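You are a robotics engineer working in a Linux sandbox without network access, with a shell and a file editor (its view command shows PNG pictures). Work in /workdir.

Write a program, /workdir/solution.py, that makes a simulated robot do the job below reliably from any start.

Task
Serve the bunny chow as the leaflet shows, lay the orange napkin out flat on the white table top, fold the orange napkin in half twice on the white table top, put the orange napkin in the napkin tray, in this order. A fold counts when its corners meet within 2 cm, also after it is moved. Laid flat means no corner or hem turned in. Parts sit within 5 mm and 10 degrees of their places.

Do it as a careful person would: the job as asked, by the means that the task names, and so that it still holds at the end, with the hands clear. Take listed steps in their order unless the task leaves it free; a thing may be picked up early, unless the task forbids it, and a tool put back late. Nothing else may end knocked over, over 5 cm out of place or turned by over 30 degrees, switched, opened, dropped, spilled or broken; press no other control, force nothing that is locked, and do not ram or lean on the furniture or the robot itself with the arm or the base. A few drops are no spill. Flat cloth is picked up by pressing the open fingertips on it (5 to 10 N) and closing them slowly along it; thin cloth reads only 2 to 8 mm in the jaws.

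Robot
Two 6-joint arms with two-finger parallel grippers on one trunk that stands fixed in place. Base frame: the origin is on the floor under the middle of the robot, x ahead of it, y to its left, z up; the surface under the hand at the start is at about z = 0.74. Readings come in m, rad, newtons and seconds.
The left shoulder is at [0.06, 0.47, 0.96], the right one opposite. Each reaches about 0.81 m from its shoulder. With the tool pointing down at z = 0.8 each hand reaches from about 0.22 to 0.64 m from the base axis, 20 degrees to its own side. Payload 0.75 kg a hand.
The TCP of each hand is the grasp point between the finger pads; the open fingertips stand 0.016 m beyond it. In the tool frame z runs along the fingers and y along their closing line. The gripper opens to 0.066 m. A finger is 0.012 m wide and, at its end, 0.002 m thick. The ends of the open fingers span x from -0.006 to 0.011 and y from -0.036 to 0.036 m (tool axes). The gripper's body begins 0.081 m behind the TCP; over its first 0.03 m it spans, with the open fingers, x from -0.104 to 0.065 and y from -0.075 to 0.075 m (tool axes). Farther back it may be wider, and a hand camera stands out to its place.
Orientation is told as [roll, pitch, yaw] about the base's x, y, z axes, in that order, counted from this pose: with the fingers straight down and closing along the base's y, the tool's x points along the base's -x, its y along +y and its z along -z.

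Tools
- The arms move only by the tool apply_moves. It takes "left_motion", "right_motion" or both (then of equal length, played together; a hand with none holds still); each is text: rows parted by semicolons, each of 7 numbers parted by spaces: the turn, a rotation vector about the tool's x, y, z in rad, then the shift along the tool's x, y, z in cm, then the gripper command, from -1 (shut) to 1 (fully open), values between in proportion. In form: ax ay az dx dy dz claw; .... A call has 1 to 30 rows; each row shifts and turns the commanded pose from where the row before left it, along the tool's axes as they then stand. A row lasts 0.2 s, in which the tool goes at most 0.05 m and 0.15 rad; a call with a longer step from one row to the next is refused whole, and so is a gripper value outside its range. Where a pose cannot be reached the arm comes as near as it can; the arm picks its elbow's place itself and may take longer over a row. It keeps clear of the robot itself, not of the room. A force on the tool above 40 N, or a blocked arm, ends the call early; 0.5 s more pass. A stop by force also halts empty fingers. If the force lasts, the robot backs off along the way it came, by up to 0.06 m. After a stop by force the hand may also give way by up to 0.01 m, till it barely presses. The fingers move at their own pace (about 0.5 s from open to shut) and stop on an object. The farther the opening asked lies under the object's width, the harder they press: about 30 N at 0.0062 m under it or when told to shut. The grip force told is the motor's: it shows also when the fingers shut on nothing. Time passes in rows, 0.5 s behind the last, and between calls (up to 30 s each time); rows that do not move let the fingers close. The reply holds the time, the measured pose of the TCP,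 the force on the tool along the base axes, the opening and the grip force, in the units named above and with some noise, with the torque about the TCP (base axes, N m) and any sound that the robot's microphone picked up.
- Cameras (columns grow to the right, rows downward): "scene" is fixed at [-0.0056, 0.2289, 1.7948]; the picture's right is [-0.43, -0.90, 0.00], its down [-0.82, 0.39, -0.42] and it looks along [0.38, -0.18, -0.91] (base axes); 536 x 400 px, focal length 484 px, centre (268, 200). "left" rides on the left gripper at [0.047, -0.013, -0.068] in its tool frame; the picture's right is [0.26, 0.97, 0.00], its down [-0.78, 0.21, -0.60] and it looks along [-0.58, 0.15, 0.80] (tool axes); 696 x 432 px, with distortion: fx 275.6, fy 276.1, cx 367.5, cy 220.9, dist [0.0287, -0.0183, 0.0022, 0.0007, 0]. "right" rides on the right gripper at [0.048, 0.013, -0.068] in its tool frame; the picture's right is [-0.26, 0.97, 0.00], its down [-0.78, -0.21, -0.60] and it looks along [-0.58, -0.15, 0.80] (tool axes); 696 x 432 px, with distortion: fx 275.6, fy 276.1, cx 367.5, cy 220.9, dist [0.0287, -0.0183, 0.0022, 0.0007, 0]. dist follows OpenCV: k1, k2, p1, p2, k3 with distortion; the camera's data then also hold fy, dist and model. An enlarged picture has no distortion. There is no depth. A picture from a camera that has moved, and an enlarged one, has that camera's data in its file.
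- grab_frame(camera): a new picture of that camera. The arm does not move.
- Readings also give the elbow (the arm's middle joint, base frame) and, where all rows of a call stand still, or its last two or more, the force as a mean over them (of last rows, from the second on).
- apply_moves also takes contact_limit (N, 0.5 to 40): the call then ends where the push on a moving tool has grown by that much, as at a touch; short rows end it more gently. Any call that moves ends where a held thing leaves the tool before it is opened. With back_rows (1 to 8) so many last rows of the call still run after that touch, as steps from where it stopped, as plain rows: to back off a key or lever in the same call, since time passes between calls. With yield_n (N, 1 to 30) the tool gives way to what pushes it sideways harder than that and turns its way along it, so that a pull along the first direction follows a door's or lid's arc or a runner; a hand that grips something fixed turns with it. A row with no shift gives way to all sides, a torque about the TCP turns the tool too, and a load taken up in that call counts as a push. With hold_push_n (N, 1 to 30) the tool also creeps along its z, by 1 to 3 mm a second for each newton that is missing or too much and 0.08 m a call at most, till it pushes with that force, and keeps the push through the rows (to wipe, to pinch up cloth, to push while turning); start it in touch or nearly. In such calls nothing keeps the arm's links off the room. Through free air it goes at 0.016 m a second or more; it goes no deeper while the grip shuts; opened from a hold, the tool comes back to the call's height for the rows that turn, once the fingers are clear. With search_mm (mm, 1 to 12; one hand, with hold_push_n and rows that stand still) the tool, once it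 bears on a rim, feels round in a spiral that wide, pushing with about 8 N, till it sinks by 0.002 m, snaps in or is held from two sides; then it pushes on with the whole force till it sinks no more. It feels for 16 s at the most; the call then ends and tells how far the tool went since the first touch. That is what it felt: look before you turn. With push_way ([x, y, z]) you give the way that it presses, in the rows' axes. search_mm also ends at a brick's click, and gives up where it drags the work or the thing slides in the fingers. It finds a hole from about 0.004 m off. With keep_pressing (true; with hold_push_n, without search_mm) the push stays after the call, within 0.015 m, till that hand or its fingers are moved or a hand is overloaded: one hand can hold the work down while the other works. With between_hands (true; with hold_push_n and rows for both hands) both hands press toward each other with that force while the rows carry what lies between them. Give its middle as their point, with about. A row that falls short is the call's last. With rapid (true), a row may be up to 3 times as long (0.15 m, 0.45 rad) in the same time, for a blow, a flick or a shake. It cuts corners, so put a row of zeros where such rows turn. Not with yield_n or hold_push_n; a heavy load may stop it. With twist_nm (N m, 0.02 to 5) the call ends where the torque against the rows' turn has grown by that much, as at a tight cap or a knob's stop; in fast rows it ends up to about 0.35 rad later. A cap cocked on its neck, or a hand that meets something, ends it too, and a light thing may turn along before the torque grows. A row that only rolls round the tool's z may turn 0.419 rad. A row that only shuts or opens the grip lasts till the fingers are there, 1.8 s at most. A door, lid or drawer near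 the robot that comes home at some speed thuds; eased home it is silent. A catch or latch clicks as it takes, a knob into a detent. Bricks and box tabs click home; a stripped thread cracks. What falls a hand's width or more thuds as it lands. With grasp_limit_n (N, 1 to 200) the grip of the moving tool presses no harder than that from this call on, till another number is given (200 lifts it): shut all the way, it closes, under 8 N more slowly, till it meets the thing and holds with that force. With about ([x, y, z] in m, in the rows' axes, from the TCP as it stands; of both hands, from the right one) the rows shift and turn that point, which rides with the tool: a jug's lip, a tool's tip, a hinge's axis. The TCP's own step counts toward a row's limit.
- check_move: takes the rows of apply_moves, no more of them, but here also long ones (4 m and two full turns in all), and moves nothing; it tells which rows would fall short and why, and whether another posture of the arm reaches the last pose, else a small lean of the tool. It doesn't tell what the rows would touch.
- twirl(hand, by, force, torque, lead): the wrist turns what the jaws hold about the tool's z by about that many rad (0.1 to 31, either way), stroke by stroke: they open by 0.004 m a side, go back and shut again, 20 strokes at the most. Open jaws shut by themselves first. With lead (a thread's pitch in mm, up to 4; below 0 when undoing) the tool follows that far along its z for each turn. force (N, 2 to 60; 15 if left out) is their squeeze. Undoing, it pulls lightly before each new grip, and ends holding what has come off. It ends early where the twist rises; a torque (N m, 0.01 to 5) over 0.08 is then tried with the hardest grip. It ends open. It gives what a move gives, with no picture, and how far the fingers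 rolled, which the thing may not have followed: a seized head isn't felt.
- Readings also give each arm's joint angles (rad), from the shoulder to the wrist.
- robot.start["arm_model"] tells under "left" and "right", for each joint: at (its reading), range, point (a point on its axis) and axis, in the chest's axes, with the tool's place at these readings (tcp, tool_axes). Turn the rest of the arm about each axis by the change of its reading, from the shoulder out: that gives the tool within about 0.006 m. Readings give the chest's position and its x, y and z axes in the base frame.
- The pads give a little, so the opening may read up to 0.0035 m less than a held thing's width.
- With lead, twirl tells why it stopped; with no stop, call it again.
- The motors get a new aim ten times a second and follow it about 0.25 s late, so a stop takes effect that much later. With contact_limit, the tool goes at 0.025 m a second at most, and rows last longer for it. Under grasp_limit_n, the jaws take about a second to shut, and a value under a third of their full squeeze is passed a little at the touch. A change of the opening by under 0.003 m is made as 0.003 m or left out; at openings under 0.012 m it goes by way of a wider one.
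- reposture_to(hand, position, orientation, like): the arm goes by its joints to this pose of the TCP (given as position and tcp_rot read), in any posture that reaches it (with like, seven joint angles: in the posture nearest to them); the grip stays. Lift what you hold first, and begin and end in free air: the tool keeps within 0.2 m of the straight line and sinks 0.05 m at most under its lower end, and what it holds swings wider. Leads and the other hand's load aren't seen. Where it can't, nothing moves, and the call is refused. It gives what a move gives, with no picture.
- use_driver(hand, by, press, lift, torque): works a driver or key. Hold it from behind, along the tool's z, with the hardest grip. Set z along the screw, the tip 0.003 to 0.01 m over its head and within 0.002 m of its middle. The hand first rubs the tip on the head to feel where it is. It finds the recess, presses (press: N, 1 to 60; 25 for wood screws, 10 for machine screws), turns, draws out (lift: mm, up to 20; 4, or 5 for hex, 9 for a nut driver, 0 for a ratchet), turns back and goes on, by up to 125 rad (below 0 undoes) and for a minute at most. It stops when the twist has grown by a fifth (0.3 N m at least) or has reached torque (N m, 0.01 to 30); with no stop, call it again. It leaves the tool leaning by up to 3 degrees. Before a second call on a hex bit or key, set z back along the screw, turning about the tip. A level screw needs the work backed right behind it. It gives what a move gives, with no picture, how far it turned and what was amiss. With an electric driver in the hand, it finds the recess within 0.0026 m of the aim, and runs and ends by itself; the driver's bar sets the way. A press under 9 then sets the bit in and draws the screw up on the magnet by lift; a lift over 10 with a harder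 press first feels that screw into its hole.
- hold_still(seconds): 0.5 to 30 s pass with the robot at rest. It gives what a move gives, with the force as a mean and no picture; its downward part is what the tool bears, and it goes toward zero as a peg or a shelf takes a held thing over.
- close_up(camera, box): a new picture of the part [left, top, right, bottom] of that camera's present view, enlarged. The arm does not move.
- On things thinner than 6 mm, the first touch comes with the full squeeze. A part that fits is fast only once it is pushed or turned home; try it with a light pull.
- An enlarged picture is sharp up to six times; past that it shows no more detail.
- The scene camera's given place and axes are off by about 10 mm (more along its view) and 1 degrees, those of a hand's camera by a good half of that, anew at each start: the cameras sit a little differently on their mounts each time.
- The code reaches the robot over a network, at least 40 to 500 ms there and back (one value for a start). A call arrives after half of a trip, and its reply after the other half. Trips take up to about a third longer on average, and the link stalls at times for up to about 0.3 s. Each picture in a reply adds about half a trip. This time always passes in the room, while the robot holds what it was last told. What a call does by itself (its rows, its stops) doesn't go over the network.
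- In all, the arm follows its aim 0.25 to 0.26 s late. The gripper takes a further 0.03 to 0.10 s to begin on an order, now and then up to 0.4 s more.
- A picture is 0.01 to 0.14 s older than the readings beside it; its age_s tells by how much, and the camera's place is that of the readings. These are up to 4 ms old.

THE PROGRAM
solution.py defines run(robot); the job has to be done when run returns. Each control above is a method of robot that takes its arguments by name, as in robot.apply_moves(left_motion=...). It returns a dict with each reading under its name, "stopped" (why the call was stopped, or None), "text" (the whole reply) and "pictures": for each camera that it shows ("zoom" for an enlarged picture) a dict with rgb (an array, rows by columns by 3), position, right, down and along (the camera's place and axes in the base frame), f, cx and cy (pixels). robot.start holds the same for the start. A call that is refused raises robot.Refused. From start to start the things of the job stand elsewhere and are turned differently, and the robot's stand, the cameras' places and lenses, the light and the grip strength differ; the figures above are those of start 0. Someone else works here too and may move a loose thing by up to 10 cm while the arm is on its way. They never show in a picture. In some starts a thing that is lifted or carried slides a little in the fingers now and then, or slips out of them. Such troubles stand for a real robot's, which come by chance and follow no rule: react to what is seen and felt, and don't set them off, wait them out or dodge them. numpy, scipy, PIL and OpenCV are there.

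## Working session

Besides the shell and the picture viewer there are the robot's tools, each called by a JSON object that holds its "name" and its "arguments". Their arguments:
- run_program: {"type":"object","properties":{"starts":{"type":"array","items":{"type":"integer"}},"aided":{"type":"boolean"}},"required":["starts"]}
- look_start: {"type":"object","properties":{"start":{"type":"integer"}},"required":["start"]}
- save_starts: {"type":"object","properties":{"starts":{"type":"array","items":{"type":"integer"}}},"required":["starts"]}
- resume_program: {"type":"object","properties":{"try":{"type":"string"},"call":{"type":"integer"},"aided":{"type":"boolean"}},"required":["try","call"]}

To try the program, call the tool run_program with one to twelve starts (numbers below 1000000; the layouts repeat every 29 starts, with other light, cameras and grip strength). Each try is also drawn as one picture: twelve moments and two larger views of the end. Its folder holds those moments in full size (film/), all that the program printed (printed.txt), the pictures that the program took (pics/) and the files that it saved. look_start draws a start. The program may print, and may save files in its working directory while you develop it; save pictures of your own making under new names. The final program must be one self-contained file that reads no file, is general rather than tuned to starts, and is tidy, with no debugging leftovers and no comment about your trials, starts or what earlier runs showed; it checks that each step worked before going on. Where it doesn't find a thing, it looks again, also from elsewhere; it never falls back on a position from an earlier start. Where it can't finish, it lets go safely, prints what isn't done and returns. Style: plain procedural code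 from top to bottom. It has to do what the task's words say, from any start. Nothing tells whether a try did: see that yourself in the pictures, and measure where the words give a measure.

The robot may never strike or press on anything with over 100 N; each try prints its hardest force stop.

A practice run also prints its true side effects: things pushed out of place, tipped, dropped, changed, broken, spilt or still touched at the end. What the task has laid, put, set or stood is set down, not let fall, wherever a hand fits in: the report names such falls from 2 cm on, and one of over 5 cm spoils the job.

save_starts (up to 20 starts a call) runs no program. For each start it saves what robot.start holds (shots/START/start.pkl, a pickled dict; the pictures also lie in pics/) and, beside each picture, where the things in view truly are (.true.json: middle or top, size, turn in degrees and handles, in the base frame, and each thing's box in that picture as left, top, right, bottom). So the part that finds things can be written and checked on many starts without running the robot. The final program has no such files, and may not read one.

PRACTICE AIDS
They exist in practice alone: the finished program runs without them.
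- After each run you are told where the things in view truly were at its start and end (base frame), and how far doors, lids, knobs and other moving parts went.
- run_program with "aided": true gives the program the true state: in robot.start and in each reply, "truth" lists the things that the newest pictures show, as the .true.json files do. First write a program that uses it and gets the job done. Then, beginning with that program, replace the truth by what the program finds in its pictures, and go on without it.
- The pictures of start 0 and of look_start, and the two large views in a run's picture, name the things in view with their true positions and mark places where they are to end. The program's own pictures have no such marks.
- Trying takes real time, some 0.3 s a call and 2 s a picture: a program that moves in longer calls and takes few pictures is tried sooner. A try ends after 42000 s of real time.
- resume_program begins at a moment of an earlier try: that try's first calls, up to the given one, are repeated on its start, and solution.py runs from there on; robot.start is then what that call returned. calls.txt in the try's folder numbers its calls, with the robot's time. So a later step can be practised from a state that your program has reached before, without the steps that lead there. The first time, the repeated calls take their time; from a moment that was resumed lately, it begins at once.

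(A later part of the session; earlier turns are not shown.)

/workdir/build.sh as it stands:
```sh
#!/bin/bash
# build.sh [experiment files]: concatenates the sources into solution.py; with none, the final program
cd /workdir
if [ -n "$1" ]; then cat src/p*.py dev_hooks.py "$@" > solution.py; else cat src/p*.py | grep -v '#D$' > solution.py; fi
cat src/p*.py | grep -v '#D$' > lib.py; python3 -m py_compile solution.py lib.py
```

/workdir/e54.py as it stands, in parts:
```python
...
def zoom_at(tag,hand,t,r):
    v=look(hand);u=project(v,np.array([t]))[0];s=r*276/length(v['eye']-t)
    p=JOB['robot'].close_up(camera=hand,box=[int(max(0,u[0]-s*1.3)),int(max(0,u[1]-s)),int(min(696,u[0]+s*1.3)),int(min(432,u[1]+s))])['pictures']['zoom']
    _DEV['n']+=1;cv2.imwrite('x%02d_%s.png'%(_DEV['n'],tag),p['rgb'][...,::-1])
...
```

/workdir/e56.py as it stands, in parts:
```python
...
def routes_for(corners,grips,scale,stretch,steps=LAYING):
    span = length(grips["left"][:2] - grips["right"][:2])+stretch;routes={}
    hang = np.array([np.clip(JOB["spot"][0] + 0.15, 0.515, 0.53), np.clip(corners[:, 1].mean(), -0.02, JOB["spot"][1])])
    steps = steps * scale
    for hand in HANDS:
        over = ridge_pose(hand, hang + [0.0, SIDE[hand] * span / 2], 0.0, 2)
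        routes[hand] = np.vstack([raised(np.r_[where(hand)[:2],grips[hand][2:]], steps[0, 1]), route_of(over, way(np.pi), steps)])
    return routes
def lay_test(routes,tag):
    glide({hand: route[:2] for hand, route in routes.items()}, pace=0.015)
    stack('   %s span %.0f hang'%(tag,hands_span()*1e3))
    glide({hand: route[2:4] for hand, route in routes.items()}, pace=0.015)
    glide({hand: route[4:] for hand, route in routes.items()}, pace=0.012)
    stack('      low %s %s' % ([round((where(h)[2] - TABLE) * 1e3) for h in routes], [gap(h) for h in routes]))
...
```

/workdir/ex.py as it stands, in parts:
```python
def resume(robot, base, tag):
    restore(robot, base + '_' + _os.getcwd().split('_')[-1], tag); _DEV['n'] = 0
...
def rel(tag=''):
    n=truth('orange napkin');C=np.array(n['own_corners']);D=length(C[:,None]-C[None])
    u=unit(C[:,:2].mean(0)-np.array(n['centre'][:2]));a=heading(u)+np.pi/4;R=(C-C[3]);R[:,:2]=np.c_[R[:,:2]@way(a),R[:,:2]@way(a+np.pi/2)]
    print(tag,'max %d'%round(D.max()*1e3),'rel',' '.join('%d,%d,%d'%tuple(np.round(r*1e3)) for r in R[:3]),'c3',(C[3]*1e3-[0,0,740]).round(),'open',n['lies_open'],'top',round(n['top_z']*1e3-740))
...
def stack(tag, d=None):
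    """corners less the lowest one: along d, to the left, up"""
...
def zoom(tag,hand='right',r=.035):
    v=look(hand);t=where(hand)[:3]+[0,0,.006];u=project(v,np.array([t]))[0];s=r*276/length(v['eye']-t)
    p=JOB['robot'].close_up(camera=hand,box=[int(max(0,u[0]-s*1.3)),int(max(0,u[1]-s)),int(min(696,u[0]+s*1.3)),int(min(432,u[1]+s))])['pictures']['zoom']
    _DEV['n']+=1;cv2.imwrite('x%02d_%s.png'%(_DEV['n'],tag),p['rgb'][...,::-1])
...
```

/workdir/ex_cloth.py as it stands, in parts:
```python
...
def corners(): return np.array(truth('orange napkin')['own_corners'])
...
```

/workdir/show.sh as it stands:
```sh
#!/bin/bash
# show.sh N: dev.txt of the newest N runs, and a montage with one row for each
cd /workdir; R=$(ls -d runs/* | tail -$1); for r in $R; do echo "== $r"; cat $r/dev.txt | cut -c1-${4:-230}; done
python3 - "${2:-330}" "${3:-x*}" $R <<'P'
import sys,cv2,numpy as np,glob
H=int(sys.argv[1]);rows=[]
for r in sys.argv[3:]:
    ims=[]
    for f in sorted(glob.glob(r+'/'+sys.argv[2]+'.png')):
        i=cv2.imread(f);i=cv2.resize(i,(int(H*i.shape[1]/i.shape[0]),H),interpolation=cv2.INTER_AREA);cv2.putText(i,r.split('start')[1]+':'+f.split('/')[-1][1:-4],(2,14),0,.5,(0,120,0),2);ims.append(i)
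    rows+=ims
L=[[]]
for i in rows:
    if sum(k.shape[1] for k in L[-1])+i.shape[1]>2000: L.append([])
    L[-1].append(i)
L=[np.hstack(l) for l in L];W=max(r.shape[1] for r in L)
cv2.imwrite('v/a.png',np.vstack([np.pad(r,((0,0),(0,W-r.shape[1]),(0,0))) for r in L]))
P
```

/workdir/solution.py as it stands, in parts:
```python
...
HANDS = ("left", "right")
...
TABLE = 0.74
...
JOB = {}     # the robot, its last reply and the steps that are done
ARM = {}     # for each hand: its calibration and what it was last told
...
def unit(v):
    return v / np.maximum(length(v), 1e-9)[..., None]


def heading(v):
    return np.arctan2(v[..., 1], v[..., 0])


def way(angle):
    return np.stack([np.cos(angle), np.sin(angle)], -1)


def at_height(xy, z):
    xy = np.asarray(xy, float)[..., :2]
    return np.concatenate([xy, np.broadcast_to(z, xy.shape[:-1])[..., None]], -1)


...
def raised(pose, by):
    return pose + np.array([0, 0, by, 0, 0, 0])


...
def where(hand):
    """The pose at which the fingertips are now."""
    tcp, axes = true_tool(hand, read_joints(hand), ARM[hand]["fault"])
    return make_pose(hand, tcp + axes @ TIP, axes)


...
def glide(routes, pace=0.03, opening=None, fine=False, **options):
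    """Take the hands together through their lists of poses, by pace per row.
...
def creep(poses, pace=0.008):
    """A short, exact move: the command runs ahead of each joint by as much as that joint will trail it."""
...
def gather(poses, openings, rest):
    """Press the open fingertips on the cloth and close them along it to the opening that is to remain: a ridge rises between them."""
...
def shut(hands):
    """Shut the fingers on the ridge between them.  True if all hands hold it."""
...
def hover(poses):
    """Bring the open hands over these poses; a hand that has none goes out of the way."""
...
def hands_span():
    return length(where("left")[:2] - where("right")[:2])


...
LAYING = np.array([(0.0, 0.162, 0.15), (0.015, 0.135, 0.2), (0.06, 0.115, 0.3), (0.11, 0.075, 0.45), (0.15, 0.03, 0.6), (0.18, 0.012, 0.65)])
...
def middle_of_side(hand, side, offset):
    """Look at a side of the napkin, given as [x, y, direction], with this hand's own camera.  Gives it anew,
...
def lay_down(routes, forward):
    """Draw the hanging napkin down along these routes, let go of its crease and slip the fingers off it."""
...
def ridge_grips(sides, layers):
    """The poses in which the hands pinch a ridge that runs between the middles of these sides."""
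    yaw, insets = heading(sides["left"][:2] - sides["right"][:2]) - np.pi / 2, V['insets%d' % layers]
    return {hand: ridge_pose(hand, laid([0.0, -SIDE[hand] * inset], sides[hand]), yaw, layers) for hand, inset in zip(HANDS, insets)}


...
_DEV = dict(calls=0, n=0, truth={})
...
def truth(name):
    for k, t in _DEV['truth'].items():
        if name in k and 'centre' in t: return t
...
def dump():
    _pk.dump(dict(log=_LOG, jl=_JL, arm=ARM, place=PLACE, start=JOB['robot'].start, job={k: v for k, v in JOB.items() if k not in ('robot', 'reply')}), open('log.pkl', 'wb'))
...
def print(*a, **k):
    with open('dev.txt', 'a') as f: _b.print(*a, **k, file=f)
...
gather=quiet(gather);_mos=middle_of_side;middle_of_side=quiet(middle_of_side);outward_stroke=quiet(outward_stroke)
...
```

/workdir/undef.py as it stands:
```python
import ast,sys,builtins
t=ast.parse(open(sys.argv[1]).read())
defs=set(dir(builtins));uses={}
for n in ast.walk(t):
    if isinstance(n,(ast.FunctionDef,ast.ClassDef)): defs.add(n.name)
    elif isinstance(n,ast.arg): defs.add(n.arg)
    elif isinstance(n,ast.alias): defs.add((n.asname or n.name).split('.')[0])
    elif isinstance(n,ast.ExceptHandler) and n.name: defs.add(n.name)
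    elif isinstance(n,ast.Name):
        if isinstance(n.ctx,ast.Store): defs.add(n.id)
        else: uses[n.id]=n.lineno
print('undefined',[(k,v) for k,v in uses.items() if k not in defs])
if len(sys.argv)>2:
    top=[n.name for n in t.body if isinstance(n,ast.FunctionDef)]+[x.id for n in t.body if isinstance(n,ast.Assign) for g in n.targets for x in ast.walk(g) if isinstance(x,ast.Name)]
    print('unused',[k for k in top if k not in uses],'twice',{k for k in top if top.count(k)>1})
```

```bash
cd /workdir && ./show.sh 1 370
```

```text
== runs/165_start46
FOLD 2 1>2: -1,2,-1 0>2: -296,-6,-1 3>2: -294,-2,0 | z 2 top 8 max 296
TRIAL a 1>2: -1,2,-1 0>2: -296,-6,-1 3>2: -294,-2,0 | z 2 top 8 max 296
   pre U 10 L 10 shift 4/4 y -2,-1 top 15
   free taken 6 6 U 6 L 6 shift -4/-4 y -3,-5 top 10
   [448] stop: row 5 (right hand): the held thing left the tool; the comma []
   GATHERED U 27 L 14 shift -2/3 y 0,6 top 18
   [456] stop:  [('right', 'row 8: the arm would meet the other arm; short by 0.01 m and 0.105 rad)')]
   [457] stop:  [('left ', 'row 1: the arm would meet the other arm; short by 0.018 m and 0.0 rad)')]
   [458] stop: row 4 (left hand): the arm was blocked (hand on the other a []
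   [459] stop: row 1 (left hand): the arm was blocked (arm near the other  []
   [460] stop: row 4 (left hand): the arm was blocked (arm near the other  []
   [461] stop: row 1 (left hand): the arm was blocked (arm near the other  []
TRIAL b 1>2: 2,2,-1 0>2: -271,108,-1 3>2: -266,108,-1 | z 2 top 8 max 293
   pre U 6 L 6 shift 4/4 y -0,-0 top 14
   free taken 6 8 U -2 L -3 shift 1/1 y -10,4 top 9
   GATHERED U 12 L 12 shift 6/6 y -15,7 top 17
   [523] stop:  [('left ', '(row 11: the arm would meet the other arm; short by 0.004 m and 0.087 rad')]
   [524] stop:  [('left ', 'row 1: the arm would meet the other arm; short by 0.007 m and 0.14 rad)')]
TRIAL c 1>2: 2,3,-1 0>2: -275,95,0 3>2: -270,96,0 | z 2 top 8 max 292
   [529] stop:  [('left ', 'row 4: the arm would meet the other arm; short by 0.002 m and 0.052 rad)')]
   [530] stop:  [('left ', 'row 1: the arm would meet the other arm; short by 0.007 m and 0.14 rad)')]
   [531] stop:  [('left ', 'row 8: the arm would meet the other arm; short by 0.002 m and 0.052 rad)')]
   [532] stop:  [('left ', 'row 1: the arm would meet the other arm; short by 0.009 m and 0.14 rad)')]
   left up U 4 L 3 shift -2/-2 y 26,16 top 34
   GATHERED U 25 L 23 shift -6/-7 y 16,13 top 37
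   [575] stop:  [('left ', '(row 11: the arm would meet the other arm; short by 0.005 m and 0.105 rad')]
   [576] stop:  [('left ', 'row 1: the arm would meet the other arm; short by 0.007 m and 0.14 rad)')]
TRIAL b 1>2: 3,4,0 0>2: -274,101,0 3>2: -269,101,0 | z 2 top 12 max 294
   [580] stop: row 2 (left hand): the arm was blocked (arm near the other  []
   [581] stop: row 8 (left hand): the arm was blocked (arm near the other  []
   [582] stop: row 9 (left hand): the arm was blocked (arm near the other  []
   pre U 12 L 12 shift -0/-0 y -0,-2 top 18
   free taken 4 10 U 6 L 6 shift -5/-4 y -1,-4 top 14
   GATHERED U 30 L 26 shift -4/-1 y -3,-6 top 22
TRIAL a 1>2: 3,4,0 0>2: -270,112,0 3>2: -264,112,0 | z 2 top 8 max 294
   pre U 7 L 8 shift -1/-1 y 1,-3 top 14
   free taken 2 10 U 2 L 3 shift -4/-5 y -2,-4 top 11
   GATHERED U 23 L 25 shift -4/-4 y -3,-3 top 17
   [677] stop:  [('left ', '(row 12: the arm would meet the other arm; short by 0.005 m and 0.105 rad')]
   [678] stop:  [('left ', 'row 1: the arm would meet the other arm; short by 0.007 m and 0.14 rad)')]
TRIAL c 1>2: 2,4,-1 0>2: -268,115,0 3>2: -262,116,0 | z 2 top 8 max 292
   [682] stop:  [('left ', 'row 3: the arm would meet the other arm; short by 0.002 m and 0.052 rad)')]
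   [683] stop:  [('left ', 'row 1: the arm would meet the other arm; short by 0.007 m and 0.14 rad)')]
   [684] stop:  [('left ', 'row 8: the arm would meet the other arm; short by 0.003 m and 0.052 rad)')]
   [685] stop:  [('left ', 'row 1: the arm would meet the other arm; short by 0.008 m and 0.14 rad)')]
   left up U 8 L 6 shift 1/-0 y 26,14 top 33
   GATHERED U 29 L 26 shift -3/-3 y 10,12 top 36
```

View /workdir/v/a.png

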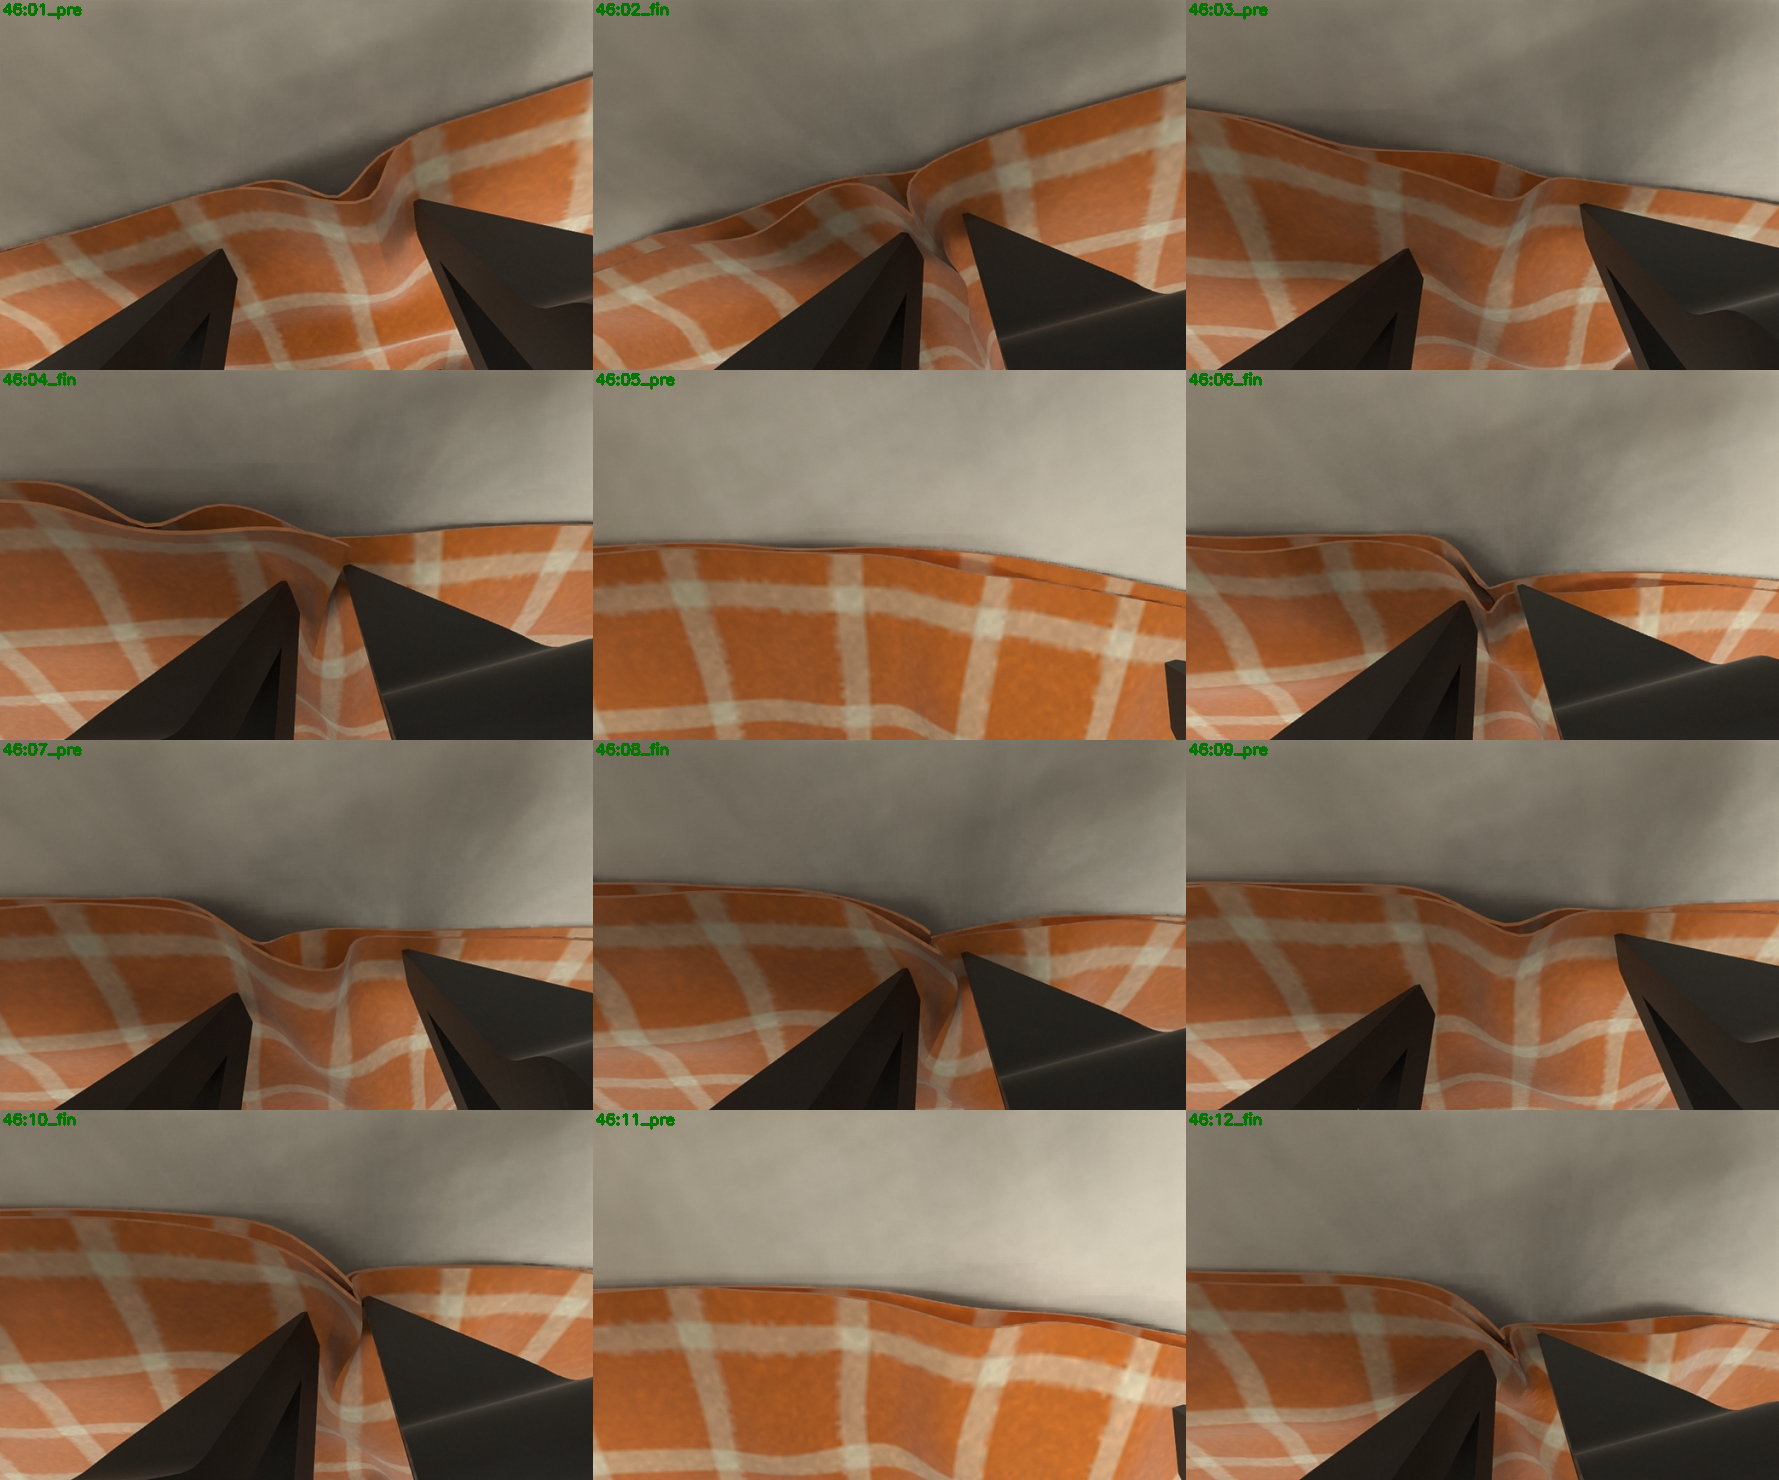

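```bash
cd /workdir && cat > e60.py <<'E'
P=dict(up=.045,span=.044,rest=.015,ease=0.002,paths=())
def ends(tag):
    n=truth('orange napkin');C=np.array(n['own_corners']);d,lf,Q=_DEV['stack'];o=[Q[0][1],Q[0][0],Q[2][0],Q[1][0]]
    if tag=='start': _DEV['C0']=C;return
    D=(C-_DEV['C0'])*1e3;a=-D[o,:2]@d;b=-D[o,:2]@lf
    print('  ',tag,'U %.0f L %.0f shift %.0f/%.0f y %.0f,%.0f'%(a[0]-a[2],a[1]-a[3],(a[0]+a[2])/2,(a[1]+a[3])/2,b[0],b[2]),'top',round(n['top_z']*1e3-740))
def pinch(h,grip,span):
    gather({h:grip},{h:span},P['rest']);ends('gathered')
    if P['ease']:
        t=where(h);ARM[h]['lead']=np.zeros(6);creep({h:raised(t,P['ease'])})
    shut([h]);ends('clamped');zoom('clamp',h,.04)
def trial(sides):
    hover(ridge_grips(sides,2));ends('start')
    sides={h:middle_of_side(h,sides[h],JOB['offsets'][1]) for h in HANDS}
    grips=ridge_grips(sides,2);first=dict(grips);inw=unit(grips['right'][:2]-grips['left'][:2])
    pinch('left',grips['left'],P['span'])
    glide({'left':grips['left']+np.r_[P['up']**2/.24*inw,P['up'],0,0,0]},pace=.012);ends('left up')
    sides['right']=middle_of_side('right',sides['right'],JOB['offsets'][1])
    grips=ridge_grips(sides,2)
    pinch('right',grips['right'],P['span']-min(sides['right'][3],.004))
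    return sides,first
PATHS=dict(C0=LAYING*[1,1,.5],
  steep=np.array([(0,.162,.3),(.01,.125,.3),(.04,.09,.3),(.08,.05,.33),(.115,.02,.35),(.125,.012,.35)]),
  early=np.c_[LAYING[:,:2],[.35]*6],
  long=np.array([(0,.162,.1),(.015,.135,.15),(.08,.115,.2),(.15,.075,.3),(.18,.03,.33),(.19,.012,.33)]),
  back=np.array([(0,.162,.1),(.015,.135,.15),(.06,.115,.2),(.11,.075,.3),(.16,.03,.33),(.145,.012,.33)]))
def run(robot):
    resume(robot,'152','turned');corners=JOB['Q']
    try:
        sides = {hand: np.r_[(near + far) / 2, heading(far - near)] for hand, (near, far) in zip(HANDS, corners[[[1, 0], [2, 3]], :2])}
        stack('FOLD 2', -way(sides['left'][2]))
        sides,grips=trial(sides);print('   span %.0f'%(hands_span()*1e3))
        for tag,steps in PATHS.items():
            lay_test(routes_for(corners,grips,[1,1,1],.002,steps),tag)
        lay_down(routes_for(corners,grips,[1,1,.5],.002),way(np.pi));rel('F2')
    finally: dump()
E
./build.sh ex.py e54.py e56.py e60.py && python3 undef.py solution.py; echo built
```

```text
undefined []
built
```

{"name": "resume_program", "arguments": {"try": "152_start46", "call": 417, "aided": true}}

```text
start 46: the program ran to its end; ended at 895 s after 53 calls; force stops 0; side effects: none; picture: runs/166_start46/film.png
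truly, at the start (base frame, m): serving board middle [0.361, -0.017, 0.748], turned 90.0 degrees; curry-filled loaf middle [0.445, -0.208, 0.77], turned 52.0 degrees; bread plug middle [0.318, -0.29, 0.752], turned -1.0 degrees; sambal spoon middle [0.532, -0.007, 0.746], turned 149.0 degrees; carrot sambal dish middle [0.295, -0.205, 0.756], turned 80.0 degrees; chutney dish middle [0.512, -0.327, 0.756], turned -153.0 degrees; raita dish middle [0.363, -0.391, 0.756], turned -60.0 degrees; orange napkin middle [0.511, 0.235, 0.759], its own corners [[0.482, 0.253, 0.741], [0.525, 0.139, 0.752], [0.536, 0.112, 0.741], [0.575, 0.315, 0.741]], 28% lying open; white table top top [0.556, 0.09, 0.74], turned -90.0 degrees; tray top [0.432, 0.474, 0.745], turned -102.0 degrees; napkin tray middle [0.432, 0.474, 0.754], turned -102.0 degrees
truly, at the end (base frame, m): serving board middle [0.361, -0.275, 0.748], turned 91.0 degrees; curry-filled loaf middle [0.361, -0.338, 0.779], turned 91.0 degrees; bread plug middle [0.359, -0.337, 0.812], turned -89.0 degrees; sambal spoon middle [0.417, -0.233, 0.755], turned 91.0 degrees; carrot sambal dish middle [0.311, -0.263, 0.765], turned -146.0 degrees; chutney dish middle [0.311, -0.199, 0.765], turned -31.0 degrees; raita dish middle [0.364, -0.23, 0.765], turned 21.0 degrees; orange napkin middle [0.41, 0.014, 0.745], its own corners [[0.488, -0.036, 0.744], [0.487, -0.034, 0.741], [0.477, -0.054, 0.741], [0.486, -0.054, 0.743]], 26% lying open; white table top top [0.556, 0.09, 0.74], turned -90.0 degrees; tray top [0.432, 0.474, 0.745], turned -102.0 degrees; leaflet middle [0.734, -0.087, 0.873], turned -95.0 degrees; napkin tray middle [0.432, 0.474, 0.754], turned -102.0 degrees
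```

{"name": "resume_program", "arguments": {"try": "152_start42", "call": 375, "aided": true}}

```text
start 42: the program ran to its end; ended at 751 s after 55 calls; force stops 0; side effects: none; picture: runs/167_start42/film.png
truly, at the start (base frame, m): serving board middle [0.319, -0.219, 0.748], turned -88.0 degrees; curry-filled loaf middle [0.512, -0.316, 0.77], turned -111.0 degrees; bread plug middle [0.318, -0.527, 0.752], turned -5.0 degrees; sambal spoon middle [0.523, -0.102, 0.746], turned -70.0 degrees; carrot sambal dish middle [0.562, -0.445, 0.756], turned 80.0 degrees; chutney dish middle [0.366, -0.397, 0.756], turned -163.0 degrees; raita dish middle [0.291, -0.387, 0.756], turned 123.0 degrees; orange napkin middle [0.392, 0.056, 0.756], its own corners [[0.351, 0.074, 0.74], [0.337, 0.007, 0.755], [0.47, -0.067, 0.741], [0.454, 0.163, 0.743]], 35% lying open; white table top top [0.506, -0.01, 0.74], turned -90.0 degrees; tray top [0.331, 0.303, 0.745], turned -92.0 degrees; napkin tray middle [0.331, 0.303, 0.754], turned -92.0 degrees; leaflet middle [0.692, -0.094, 0.873], turned -95.0 degrees
truly, at the end (base frame, m): serving board middle [0.319, -0.302, 0.748], turned -87.0 degrees; curry-filled loaf middle [0.316, -0.239, 0.779], turned 93.0 degrees; bread plug middle [0.316, -0.241, 0.812], turned 93.0 degrees; sambal spoon middle [0.267, -0.347, 0.755], turned -86.0 degrees; carrot sambal dish middle [0.369, -0.311, 0.765], turned -10.0 degrees; chutney dish middle [0.373, -0.375, 0.765], turned 138.0 degrees; orange napkin middle [0.409, 0.007, 0.75], its own corners [[0.482, -0.06, 0.741], [0.443, -0.021, 0.756], [0.429, -0.097, 0.744], [0.481, -0.064, 0.741]], 28% lying open; white table top top [0.506,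 -0.01, 0.74], turned -90.0 degrees; tray top [0.331, 0.303, 0.745], turned -92.0 degrees; napkin tray middle [0.331, 0.303, 0.754], turned -92.0 degrees; leaflet middle [0.692, -0.094, 0.873], turned -95.0 degrees
```

```bash
cd /workdir && ./show.sh 2 370
```

```text
== runs/166_start46
FOLD 2 1>2: -1,2,-1 0>2: -296,-6,-1 3>2: -294,-2,0 | z 2 top 8 max 296
   middle left ahead -1 taken 2 hem 3 score 0.58
   middle right ahead -1 taken 2 hem 2 score 0.64
   touch [ 1 -1  4] 6N 44 loose [14]   gathered U 3 L 3 shift 2/2 y 21,18 top 19
 gap [(0.0019, 33)] 0 [4]
   clamped U 3 L 5 shift 1/-0 y 34,21 top 22
   left up U 3 L 6 shift -5/-6 y 37,27 top 34
   middle right ahead -4 taken 4 hem 18 score 0.51
   touch [1 1 2] 7N 40 loose [13]   gathered U 27 L 33 shift -1/-1 y 21,18 top 40
 gap [(0.0024, 33)] 0 [2]
   clamped U 34 L 37 shift -4/-5 y 21,11 top 40
   span 88
   C0 span 100 hang 1>2: 0,-3,-3 0>2: -19,-1,2 3>2: -28,11,7 | z 16 top 163 max 33
      low [5, 4] [0.0022, 0.0026] 1>2: -9,-3,0 0>2: -8,6,1 3>2: -10,11,2 | z 1 top 20 max 15
   steep span 102 hang 1>2: 0,-1,-2 0>2: -10,-2,8 3>2: -18,14,14 | z 18 top 165 max 29
      low [6, 3] [0.0022, 0.0024] 1>2: -12,-5,0 0>2: -13,6,0 3>2: -19,13,1 | z 1 top 20 max 23
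   early span 102 hang 1>2: 3,-7,-4 0>2: -8,-10,6 3>2: -13,12,13 | z 21 top 164 max 30
      low [12, 9] [0.0022, 0.0024] 1>2: -11,-10,0 0>2: -8,-5,2 3>2: -10,6,4 | z 1 top 24 max 16
   long span 98 hang 1>2: -1,-15,-4 0>2: -12,-12,3 3>2: -26,15,10 | z 13 top 162 max 41
      low [12, 13] [0.0019, 0.0024] 1>2: -16,-13,0 0>2: -14,-6,1 3>2: -21,-3,4 | z 1 top 26 max 22
   back span 94 hang 1>2: 6,-20,-4 0>2: -7,-20,0 3>2: -22,11,8 | z 5 top 160 max 44
      low [7, 7] [0.0019, 0.0022] 1>2: -17,-20,0 0>2: -22,-18,2 3>2: -26,-9,4 | z 1 top 24 max 28
   hang 1>2: 8,-20,-4 0>2: -6,-20,1 3>2: -25,10,7 | z 5 top 159 max 46
   low [5, 2] [0.0019, 0.0019] 1>2: -10,-19,0 0>2: -10,-16,2 3>2: -5,0,1 | z 1 top 20 max 22
   off 1>2: -11,-19,0 0>2: -12,-17,3 3>2: -9,1,2 | z 1 top 20 max 22
F2 max 22 rel 4,18,1 3,20,-2 -9,1,-2 c3 [486. -54.   3.] open 0.26 top 20
== runs/167_start42
FOLD 2 1>2: -1,-1,-1 0>2: -296,3,-1 3>2: -294,4,1 | z 2 top 7 max 296
   middle left ahead 0 taken 2 hem 2 score 0.52
   middle right ahead 1 taken 2 hem 5 score 0.64
   touch [ 0 -1  2] 7N 44 loose [14]   gathered U 2 L 2 shift 2/2 y 23,22 top 21
 gap [(0.002, 33)] 0 [2]
   clamped U 10 L 10 shift -0/-0 y 25,24 top 26
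   left up U 19 L 20 shift -6/-6 y 25,25 top 42
   middle right ahead -2 taken 10 hem 19 score 0.32
   touch [0 3 3] 6N 40 loose [14]   gathered U 39 L 38 shift -0/1 y 16,20 top 43
 gap [(0.0018, 33)] 0 [3]
   clamped U 54 L 42 shift 5/1 y 2,17 top 43
   span 84
   C0 span 99 hang 1>2: 34,-46,-53 0>2: -23,-43,-53 3>2: 0,-19,-34 | z 54 top 164 max 78
      low [3, 4] [0.002, 0.0018] 1>2: -7,-62,-3 0>2: -61,-49,-2 3>2: -52,-35,-2 | z 3 top 23 max 78
   steep span 105 hang 1>2: 22,-58,-34 0>2: -7,-51,-52 3>2: -5,-28,-33 | z 54 top 167 max 73
      low [4, 4] [0.0024, 0.0018] 1>2: -18,-66,-1 0>2: -80,-50,1 3>2: -74,-38,-1 | z 2 top 23 max 95
   early span 105 hang 1>2: 14,-63,-35 0>2: -5,-50,-50 3>2: -5,-30,-32 | z 53 top 167 max 74
      low [8, 12] [0.002, 0.0018] 1>2: -17,-67,1 0>2: -52,-45,-2 3>2: -45,-31,-1 | z 3 top 25 max 69
   long span 102 hang 1>2: 23,-62,-28 0>2: -6,-42,-37 3>2: 5,-24,-35 | z 38 top 149 max 72
      low [9, 13] [0.002, 0.0018] 1>2: -14,-71,-2 0>2: -45,-44,-3 3>2: -40,-29,1 | z 4 top 26 max 72
   back span 99 hang 1>2: 23,-71,-46 0>2: -5,-47,-55 3>2: 16,-23,-35 | z 56 top 164 max 88
      low [6, 8] [0.002, 0.0018] 1>2: -17,-65,4 0>2: -52,-39,-3 3>2: -48,-28,-3 | z 4 top 23 max 67
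   hang 1>2: 15,-70,-45 0>2: 1,-46,-56 3>2: 16,-24,-35 | z 57 top 165 max 85
   low [4, 4] [0.002, 0.0018] 1>2: -8,-72,11 0>2: -46,-36,-2 3>2: -46,-31,-2 | z 3 top 24 max 73
   off 1>2: -16,-76,12 0>2: -54,-36,-3 3>2: -53,-32,-3 | z 4 top 22 max 78
F2 max 78 rel 0,4,0 -44,37,15 -46,-40,3 c3 [481. -64.   1.] open 0.28 top 22
```

```bash
cd /workdir && cat > e61.py <<'E'
P.update(up=.035,span=.043,span_r=.041,rest=.014,ease=0.002)
def trial(sides):
    hover(ridge_grips(sides,2));ends('start')
    sides={h:middle_of_side(h,sides[h],JOB['offsets'][1]) for h in HANDS}
    grips=ridge_grips(sides,2);first=dict(grips);inw=unit(grips['right'][:2]-grips['left'][:2])
    pinch('left',grips['left'],P['span'])
    glide({'left':grips['left']+np.r_[.006*inw,P['up'],0,0,0]},pace=.012);ends('left up')
    sides['right'][:2]-=.012*inw
    for _ in range(2):
        sides['right']=middle_of_side('right',sides['right'],JOB['offsets'][1])
    grips=ridge_grips(sides,2)
    pinch('right',grips['right'],max(P['span_r']-sides['right'][3],.022))
    return sides,first
def run(robot):
    resume(robot,'152','turned');corners=JOB['Q']
    try:
        sides = {hand: np.r_[(near + far) / 2, heading(far - near)] for hand, (near, far) in zip(HANDS, corners[[[1, 0], [2, 3]], :2])}
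        stack('FOLD 2', -way(sides['left'][2]))
        sides,grips=trial(sides);print('   span %.0f'%(hands_span()*1e3))
        lay_down(routes_for(corners,grips,[1,1,.52],.002),way(np.pi));rel('F2')
    finally: dump()
E
./build.sh ex.py e54.py e56.py e60.py e61.py && python3 undef.py solution.py; echo built
```

```text
undefined []
built
```

{"name": "resume_program", "arguments": {"try": "152_start42", "call": 375, "aided": true}}

```text
start 42: the program ran to its end; ended at 708 s after 42 calls; force stops 0; side effects: none; picture: runs/168_start42/film.png
truly, at the start (base frame, m): serving board middle [0.319, -0.219, 0.748], turned -88.0 degrees; curry-filled loaf middle [0.512, -0.316, 0.77], turned -111.0 degrees; bread plug middle [0.318, -0.527, 0.752], turned -5.0 degrees; sambal spoon middle [0.523, -0.102, 0.746], turned -70.0 degrees; carrot sambal dish middle [0.562, -0.445, 0.756], turned 80.0 degrees; chutney dish middle [0.366, -0.397, 0.756], turned -163.0 degrees; raita dish middle [0.291, -0.387, 0.756], turned 123.0 degrees; orange napkin middle [0.392, 0.056, 0.756], its own corners [[0.351, 0.074, 0.74], [0.337, 0.007, 0.755], [0.47, -0.067, 0.741], [0.454, 0.163, 0.743]], 35% lying open; white table top top [0.506, -0.01, 0.74], turned -90.0 degrees; tray top [0.331, 0.303, 0.745], turned -92.0 degrees; napkin tray middle [0.331, 0.303, 0.754], turned -92.0 degrees; leaflet middle [0.692, -0.094, 0.873], turned -95.0 degrees
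truly, at the end (base frame, m): serving board middle [0.319, -0.302, 0.748], turned -87.0 degrees; curry-filled loaf middle [0.316, -0.239, 0.779], turned 93.0 degrees; bread plug middle [0.316, -0.241, 0.812], turned 93.0 degrees; sambal spoon middle [0.267, -0.347, 0.755], turned -86.0 degrees; carrot sambal dish middle [0.369, -0.311, 0.765], turned -10.0 degrees; chutney dish middle [0.373, -0.375, 0.765], turned 138.0 degrees; orange napkin middle [0.417, 0.004, 0.746], its own corners [[0.491, -0.018, 0.74], [0.474, -0.009, 0.741], [0.477, -0.076, 0.743], [0.484, -0.069, 0.751]], 27% lying open; white table top top [0.506, -0.01, 0.74], turned -90.0 degrees; tray top [0.331, 0.303, 0.745], turned -92.0 degrees; napkin tray middle [0.331, 0.303, 0.754], turned -92.0 degrees; leaflet middle [0.692, -0.094, 0.873], turned -95.0 degrees
```

{"name": "resume_program", "arguments": {"try": "152_start47", "call": 378, "aided": true}}

```text
start 47: the program ran to its end; ended at 621 s after 41 calls; force stops 0; side effects: none; picture: runs/169_start47/film.png
truly, at the start (base frame, m): serving board middle [0.306, -0.125, 0.748], turned -90.0 degrees; curry-filled loaf middle [0.442, -0.175, 0.77], turned 12.0 degrees; bread plug middle [0.345, -0.348, 0.752], turned 112.0 degrees; sambal spoon middle [0.429, 0.043, 0.746], turned 166.0 degrees; carrot sambal dish middle [0.554, -0.131, 0.756], turned 107.0 degrees; chutney dish middle [0.519, -0.326, 0.756], turned -150.0 degrees; raita dish middle [0.436, -0.08, 0.756], turned -36.0 degrees; orange napkin middle [0.399, 0.205, 0.76], its own corners [[0.387, 0.225, 0.741], [0.353, 0.15, 0.753], [0.387, 0.083, 0.744], [0.484, 0.277, 0.741]], 28% lying open; white table top top [0.506, 0.09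, 0.74], turned -90.0 degrees; tray top [0.313, 0.453, 0.745], turned -93.0 degrees; leaflet middle [0.717, -0.097, 0.873], turned -91.0 degrees; napkin tray middle [0.313, 0.453, 0.754], turned -93.0 degrees
truly, at the end (base frame, m): serving board middle [0.314, -0.279, 0.748], turned -88.0 degrees; curry-filled loaf middle [0.311, -0.216, 0.779], turned -88.0 degrees; bread plug middle [0.31, -0.218, 0.812], turned -88.0 degrees; sambal spoon middle [0.258, -0.322, 0.755], turned -88.0 degrees; carrot sambal dish middle [0.363, -0.289, 0.765], turned 38.0 degrees; chutney dish middle [0.365, -0.353, 0.765], turned 136.0 degrees; orange napkin middle [0.406, 0.003, 0.745], its own corners [[0.481, -0.064, 0.743], [0.484, -0.051, 0.741], [0.475, -0.058, 0.741], [0.479, -0.059, 0.744]], 26% lying open; white table top top [0.506, 0.09, 0.74], turned -90.0 degrees; tray top [0.313, 0.453, 0.745], turned -93.0 degrees; leaflet middle [0.717, -0.097, 0.873], turned -91.0 degrees; napkin tray middle [0.313, 0.453, 0.754], turned -93.0 degrees
```

{"name": "resume_program", "arguments": {"try": "152_start49", "call": 410, "aided": true}}

```text
start 49: the program ran to its end; ended at 701 s after 41 calls; force stops 0; side effects: none; picture: runs/170_start49/film.png
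truly, at the start (base frame, m): serving board middle [0.346, -0.206, 0.748], turned -93.0 degrees; curry-filled loaf middle [0.407, -0.476, 0.77], turned -152.0 degrees; bread plug middle [0.511, -0.2, 0.752], turned -160.0 degrees; sambal spoon middle [0.499, -0.035, 0.746], turned 99.0 degrees; carrot sambal dish middle [0.504, -0.295, 0.756], turned 165.0 degrees; chutney dish middle [0.453, -0.382, 0.756], turned -164.0 degrees; raita dish middle [0.263, -0.397, 0.756], turned 18.0 degrees; orange napkin middle [0.448, 0.127, 0.756], its own corners [[0.415, 0.139, 0.74], [0.391, 0.061, 0.769], [0.494, 0.002, 0.754], [0.508, 0.198, 0.742]], 31% lying open; white table top top [0.506, 0.04, 0.74], turned -90.0 degrees; tray top [0.461, 0.447, 0.745], turned -60.0 degrees; leaflet middle [0.707, -0.164, 0.873], turned -89.0 degrees; napkin tray middle [0.461, 0.447, 0.754], turned -60.0 degrees
truly, at the end (base frame, m): serving board middle [0.343, -0.284, 0.748], turned -93.0 degrees; curry-filled loaf middle [0.345, -0.221, 0.779], turned 87.0 degrees; bread plug middle [0.344, -0.223, 0.812], turned 87.0 degrees; sambal spoon middle [0.284, -0.323, 0.755], turned -93.0 degrees; chutney dish middle [0.388, -0.362, 0.765], turned 104.0 degrees; raita dish middle [0.336, -0.328, 0.765], turned 0.0 degrees; orange napkin middle [0.412, -0.006, 0.744], its own corners [[0.483, -0.074, 0.747], [0.48, -0.08, 0.748], [0.473, -0.08, 0.747], [0.481, -0.068, 0.747]], 25% lying open; white table top top [0.506, 0.04, 0.74], turned -90.0 degrees; tray top [0.461, 0.447, 0.745], turned -60.0 degrees; leaflet middle [0.707, -0.164, 0.873], turned -89.0 degrees; napkin tray middle [0.461, 0.447, 0.754], turned -60.0 degrees
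```

{"name": "resume_program", "arguments": {"try": "152_start53", "call": 365, "aided": true}}

```text
start 53: the program ran to its end; ended at 663 s after 43 calls; force stops 0; side effects: none; picture: runs/171_start53/film.png
truly, at the start (base frame, m): serving board middle [0.301, -0.174, 0.748], turned -85.0 degrees; curry-filled loaf middle [0.42, -0.516, 0.77], turned 106.0 degrees; bread plug middle [0.518, -0.351, 0.752], turned -130.0 degrees; sambal spoon middle [0.487, -0.124, 0.746], turned 130.0 degrees; carrot sambal dish middle [0.539, -0.265, 0.756], turned 80.0 degrees; chutney dish middle [0.46, -0.429, 0.756], turned -13.0 degrees; raita dish middle [0.274, -0.422, 0.756], turned 12.0 degrees; orange napkin middle [0.45, 0.039, 0.76], its own corners [[0.435, 0.068, 0.74], [0.382, -0.013, 0.743], [0.426, -0.08, 0.741], [0.55, 0.125, 0.741]], 32% lying open; white table top top [0.506, -0.06, 0.74], turned -90.0 degrees; tray top [0.371, 0.346, 0.745], turned -53.0 degrees; napkin tray middle [0.371, 0.346, 0.754], turned -53.0 degrees; leaflet middle [0.702, -0.267, 0.873], turned -94.0 degrees
truly, at the end (base frame, m): serving board middle [0.324, -0.296, 0.748], turned -81.0 degrees; curry-filled loaf middle [0.314, -0.234, 0.779], turned 99.0 degrees; bread plug middle [0.315, -0.235, 0.812], turned -81.0 degrees; sambal spoon middle [0.275, -0.347, 0.755], turned -82.0 degrees; carrot sambal dish middle [0.375, -0.3, 0.765], turned 41.0 degrees; chutney dish middle [0.385, -0.363, 0.765], turned -96.0 degrees; raita dish middle [0.327, -0.34, 0.765], turned 66.0 degrees; orange napkin middle [0.417, 0.006, 0.744], its own corners [[0.488, -0.062, 0.742], [0.49, -0.063, 0.741], [0.481, -0.064, 0.741], [0.488, -0.058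, 0.743]], 27% lying open; white table top top [0.506, -0.06, 0.74], turned -90.0 degrees; napkin tray middle [0.371, 0.346, 0.754], turned -53.0 degrees; leaflet middle [0.702, -0.267, 0.873], turned -94.0 degrees
```

```bash
cd /workdir && ./show.sh 4 300
```

```text
== runs/168_start42
FOLD 2 1>2: -1,-1,-1 0>2: -296,3,-1 3>2: -294,4,1 | z 2 top 7 max 296
   middle left ahead 0 taken 2 hem 2 score 0.52
   middle right ahead 1 taken 2 hem 5 score 0.64
   touch [ 0 -1  2] 7N 43 loose [14]   gathered U 3 L 3 shift 2/2 y 22,18 top 22
 gap [(0.0036, 6)] 0 [3]
   clamped U 2 L 1 shift 0/-0 y 22,20 top 23
   left up U 5 L 4 shift -4/-5 y 21,26 top 28
   middle right ahead -5 taken 6 hem -0 score 0.51
   middle right ahead 0 taken 6 hem 1 score 0.58
   touch [-1  3  3] 6N 35 loose [13]   gathered U 20 L 11 shift 0/-1 y 14,23 top 32
 gap [(0.002, 4)] 0 [3]
   clamped U 28 L 11 shift -1/-2 y 11,20 top 33
   span 94
   hang 1>2: 26,-54,-18 0>2: 22,-49,-18 3>2: -17,0,-1 | z 19 top 165 max 71
   low [2, 4] [0.0038, 0.002] 1>2: 3,-66,-2 0>2: -14,-57,-2 3>2: -6,-8,7 | z 3 top 30 max 66
   off 1>2: 2,-67,-2 0>2: -15,-58,-3 3>2: -7,-7,8 | z 3 top 31 max 67
F2 max 67 rel 15,49,-11 -1,61,-10 -8,-6,-8 c3 [484. -69.  11.] open 0.27 top 31
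== runs/169_start47
FOLD 2 1>2: -1,4,0 0>2: -291,0,0 3>2: -289,1,3 | z 1 top 8 max 291
   middle left ahead 2 taken 2 hem 4 score 0.55
   middle right ahead 1 taken 2 hem 2 score 0.62
   touch [-1 -1  3] 6N 43 loose [12]   gathered U 2 L 2 shift 3/3 y 19,20 top 21
 gap [(0.0017, 33)] 0 [3]
   clamped U 3 L 3 shift 2/3 y 20,29 top 22
   left up U 5 L 5 shift -1/-1 y 22,35 top 28
   middle right ahead -1 taken 6 hem 7 score 0.56
   touch [1 2 3] 6N 41 loose [13]   gathered U 29 L 32 shift 1/2 y 9,22 top 31
 gap [(0.0026, 33)] 0 [3]
   clamped U 29 L 32 shift 1/2 y 9,22 top 31
   span 84
   hang 1>2: -2,2,-6 0>2: -8,0,-3 3>2: -26,5,8 | z 20 top 165 max 28
   low [4, 4] [0.0017, 0.0026] 1>2: -9,-6,0 0>2: -3,7,3 3>2: 0,3,5 | z 1 top 16 max 15
   off 1>2: -9,-7,0 0>2: -6,6,2 3>2: -4,1,3 | z 1 top 22 max 13
F2 max 13 rel 2,-5,-1 6,7,-3 -4,1,-3 c3 [479. -59.   4.] open 0.26 top 22
== runs/170_start49
FOLD 2 1>2: -5,3,-1 0>2: -302,3,-1 3>2: -296,4,0 | z 2 top 10 max 302
   middle left ahead 1 taken 0 hem 2 score 0.53
   middle right ahead -3 taken 0 hem 3 score 0.60
   touch [ 0 -1  3] 7N 43 loose [13]   gathered U 1 L 1 shift 3/3 y 16,14 top 15
 gap [(0.0016, 33)] 0 [4]
   clamped U 1 L 2 shift 3/2 y 16,17 top 17
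   left up U 3 L 3 shift -0/-0 y 16,28 top 22
   touch [0 0 3] 8N 41 loose [12]   gathered U 33 L 36 shift -0/0 y 3,7 top 27
 gap [(0.0036, 3)] 0 [3]
   clamped U 38 L 39 shift -2/-1 y 3,3 top 29
   span 95
   hang 1>2: -4,7,-5 0>2: -13,3,-10 3>2: -12,1,-2 | z 28 top 169 max 17
   low [3, 8] [0.0016, 0.0027] 1>2: -6,0,1 0>2: -8,-5,0 3>2: -7,-11,0 | z 6 top 23 max 13
   off 1>2: -7,1,1 0>2: -10,-5,0 3>2: -9,-11,0 | z 7 top 21 max 14
F2 max 14 rel 2,-6,0 -1,-12,1 -8,-12,0 c3 [481. -68.   7.] open 0.25 top 21
== runs/171_start53
FOLD 2 1>2: 6,1,-8 0>2: -288,-2,-9 3>2: -291,-1,-9 | z 10 top 10 max 297
   middle left ahead 0 taken 2 hem 4 score 0.51
   middle right ahead 2 taken 0 hem 1 score 0.64
   touch [ 0 -1  2] 7N 43 loose [13]   gathered U 1 L 1 shift 1/2 y 15,16 top 17
 gap [(0.0019, 25)] 0 [2]
   clamped U 3 L 1 shift 1/2 y 16,18 top 18
   left up U 5 L 4 shift -0/0 y 16,31 top 26
   middle right ahead 0 taken 6 hem 0 score 0.54
   middle right ahead 0 taken 6 hem -0 score 0.53
   touch [0 1 3] 6N 35 loose [13]   gathered U 24 L 22 shift -2/-0 y 10,21 top 29
 gap [(0.0046, 3)] 2 [4]
   clamped U 31 L 29 shift -2/-0 y 7,18 top 31
   span 97
   hang 1>2: -18,2,-9 0>2: -34,-5,-5 3>2: -29,-11,0 | z 19 top 162 max 35
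   low [4, 5] [0.0019, 0.0035] 1>2: -9,-1,0 0>2: -6,-3,1 3>2: -7,-6,2 | z 1 top 16 max 9
   off 1>2: -9,0,0 0>2: -7,-2,1 3>2: -7,-6,2 | z 1 top 19 max 9
F2 max 9 rel 0,-4,-1 2,-5,-2 -7,-6,-2 c3 [488. -58.   3.] open 0.27 top 19
```

```bash
cd /workdir && cat > e62.py <<'E'
P.update(span=.043,span_r=.042,rest=.014,ease=0.002,need=.011)
def trial(sides):
    hover(ridge_grips(sides,2));ends('start')
    sides={h:middle_of_side(h,sides[h],JOB['offsets'][1]) for h in HANDS}
    grips=ridge_grips(sides,2);first=dict(grips);inw=unit(grips['right'][:2]-grips['left'][:2])
    pinch('left',grips['left'],P['span'])
    for up in (.03,.042,.054,.066):
        creep({'left':grips['left']+np.r_[up**2/.24*inw,up,0,0,0]},pace=.01);ends('left up %.0f'%((where('left')[2]-TABLE)*1e3))
        sides['right']=middle_of_side('right',sides['right'],JOB['offsets'][1])
        if sides['right'][3]>P['need']: break
    zoom_at('ruck','right',at_height(sides['right'],TABLE),.06)
    grips=ridge_grips(sides,2)
    pinch('right',grips['right'],max(P['span_r']-sides['right'][3],.022))
    return sides,first
E
./build.sh ex.py e54.py e56.py e60.py e61.py e62.py && python3 undef.py solution.py; echo built
```

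```text
undefined []
built
```

{"name": "resume_program", "arguments": {"try": "152_start42", "call": 375, "aided": true}}

```text
start 42: the program ran to its end; ended at 703 s after 52 calls; force stops 0; side effects: none; picture: runs/172_start42/film.png
truly, at the start (base frame, m): serving board middle [0.319, -0.219, 0.748], turned -88.0 degrees; curry-filled loaf middle [0.512, -0.316, 0.77], turned -111.0 degrees; bread plug middle [0.318, -0.527, 0.752], turned -5.0 degrees; sambal spoon middle [0.523, -0.102, 0.746], turned -70.0 degrees; carrot sambal dish middle [0.562, -0.445, 0.756], turned 80.0 degrees; chutney dish middle [0.366, -0.397, 0.756], turned -163.0 degrees; raita dish middle [0.291, -0.387, 0.756], turned 123.0 degrees; orange napkin middle [0.392, 0.056, 0.756], its own corners [[0.351, 0.074, 0.74], [0.337, 0.007, 0.755], [0.47, -0.067, 0.741], [0.454, 0.163, 0.743]], 35% lying open; white table top top [0.506, -0.01, 0.74], turned -90.0 degrees; tray top [0.331, 0.303, 0.745], turned -92.0 degrees; napkin tray middle [0.331, 0.303, 0.754], turned -92.0 degrees; leaflet middle [0.692, -0.094, 0.873], turned -95.0 degrees
truly, at the end (base frame, m): serving board middle [0.319, -0.302, 0.748], turned -87.0 degrees; curry-filled loaf middle [0.316, -0.239, 0.779], turned 93.0 degrees; bread plug middle [0.316, -0.241, 0.812], turned 93.0 degrees; sambal spoon middle [0.267, -0.347, 0.755], turned -86.0 degrees; carrot sambal dish middle [0.369, -0.311, 0.765], turned -10.0 degrees; chutney dish middle [0.373, -0.375, 0.765], turned 138.0 degrees; orange napkin middle [0.4, 0.003, 0.744], its own corners [[0.492, -0.055, 0.741], [0.462, -0.073, 0.741], [0.452, -0.064, 0.741], [0.475, -0.058, 0.742]], 29% lying open; white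 table top top [0.506, -0.01, 0.74], turned -90.0 degrees; tray top [0.331, 0.303, 0.745], turned -92.0 degrees; napkin tray middle [0.331, 0.303, 0.754], turned -92.0 degrees; leaflet middle [0.692, -0.094, 0.873], turned -95.0 degrees
```

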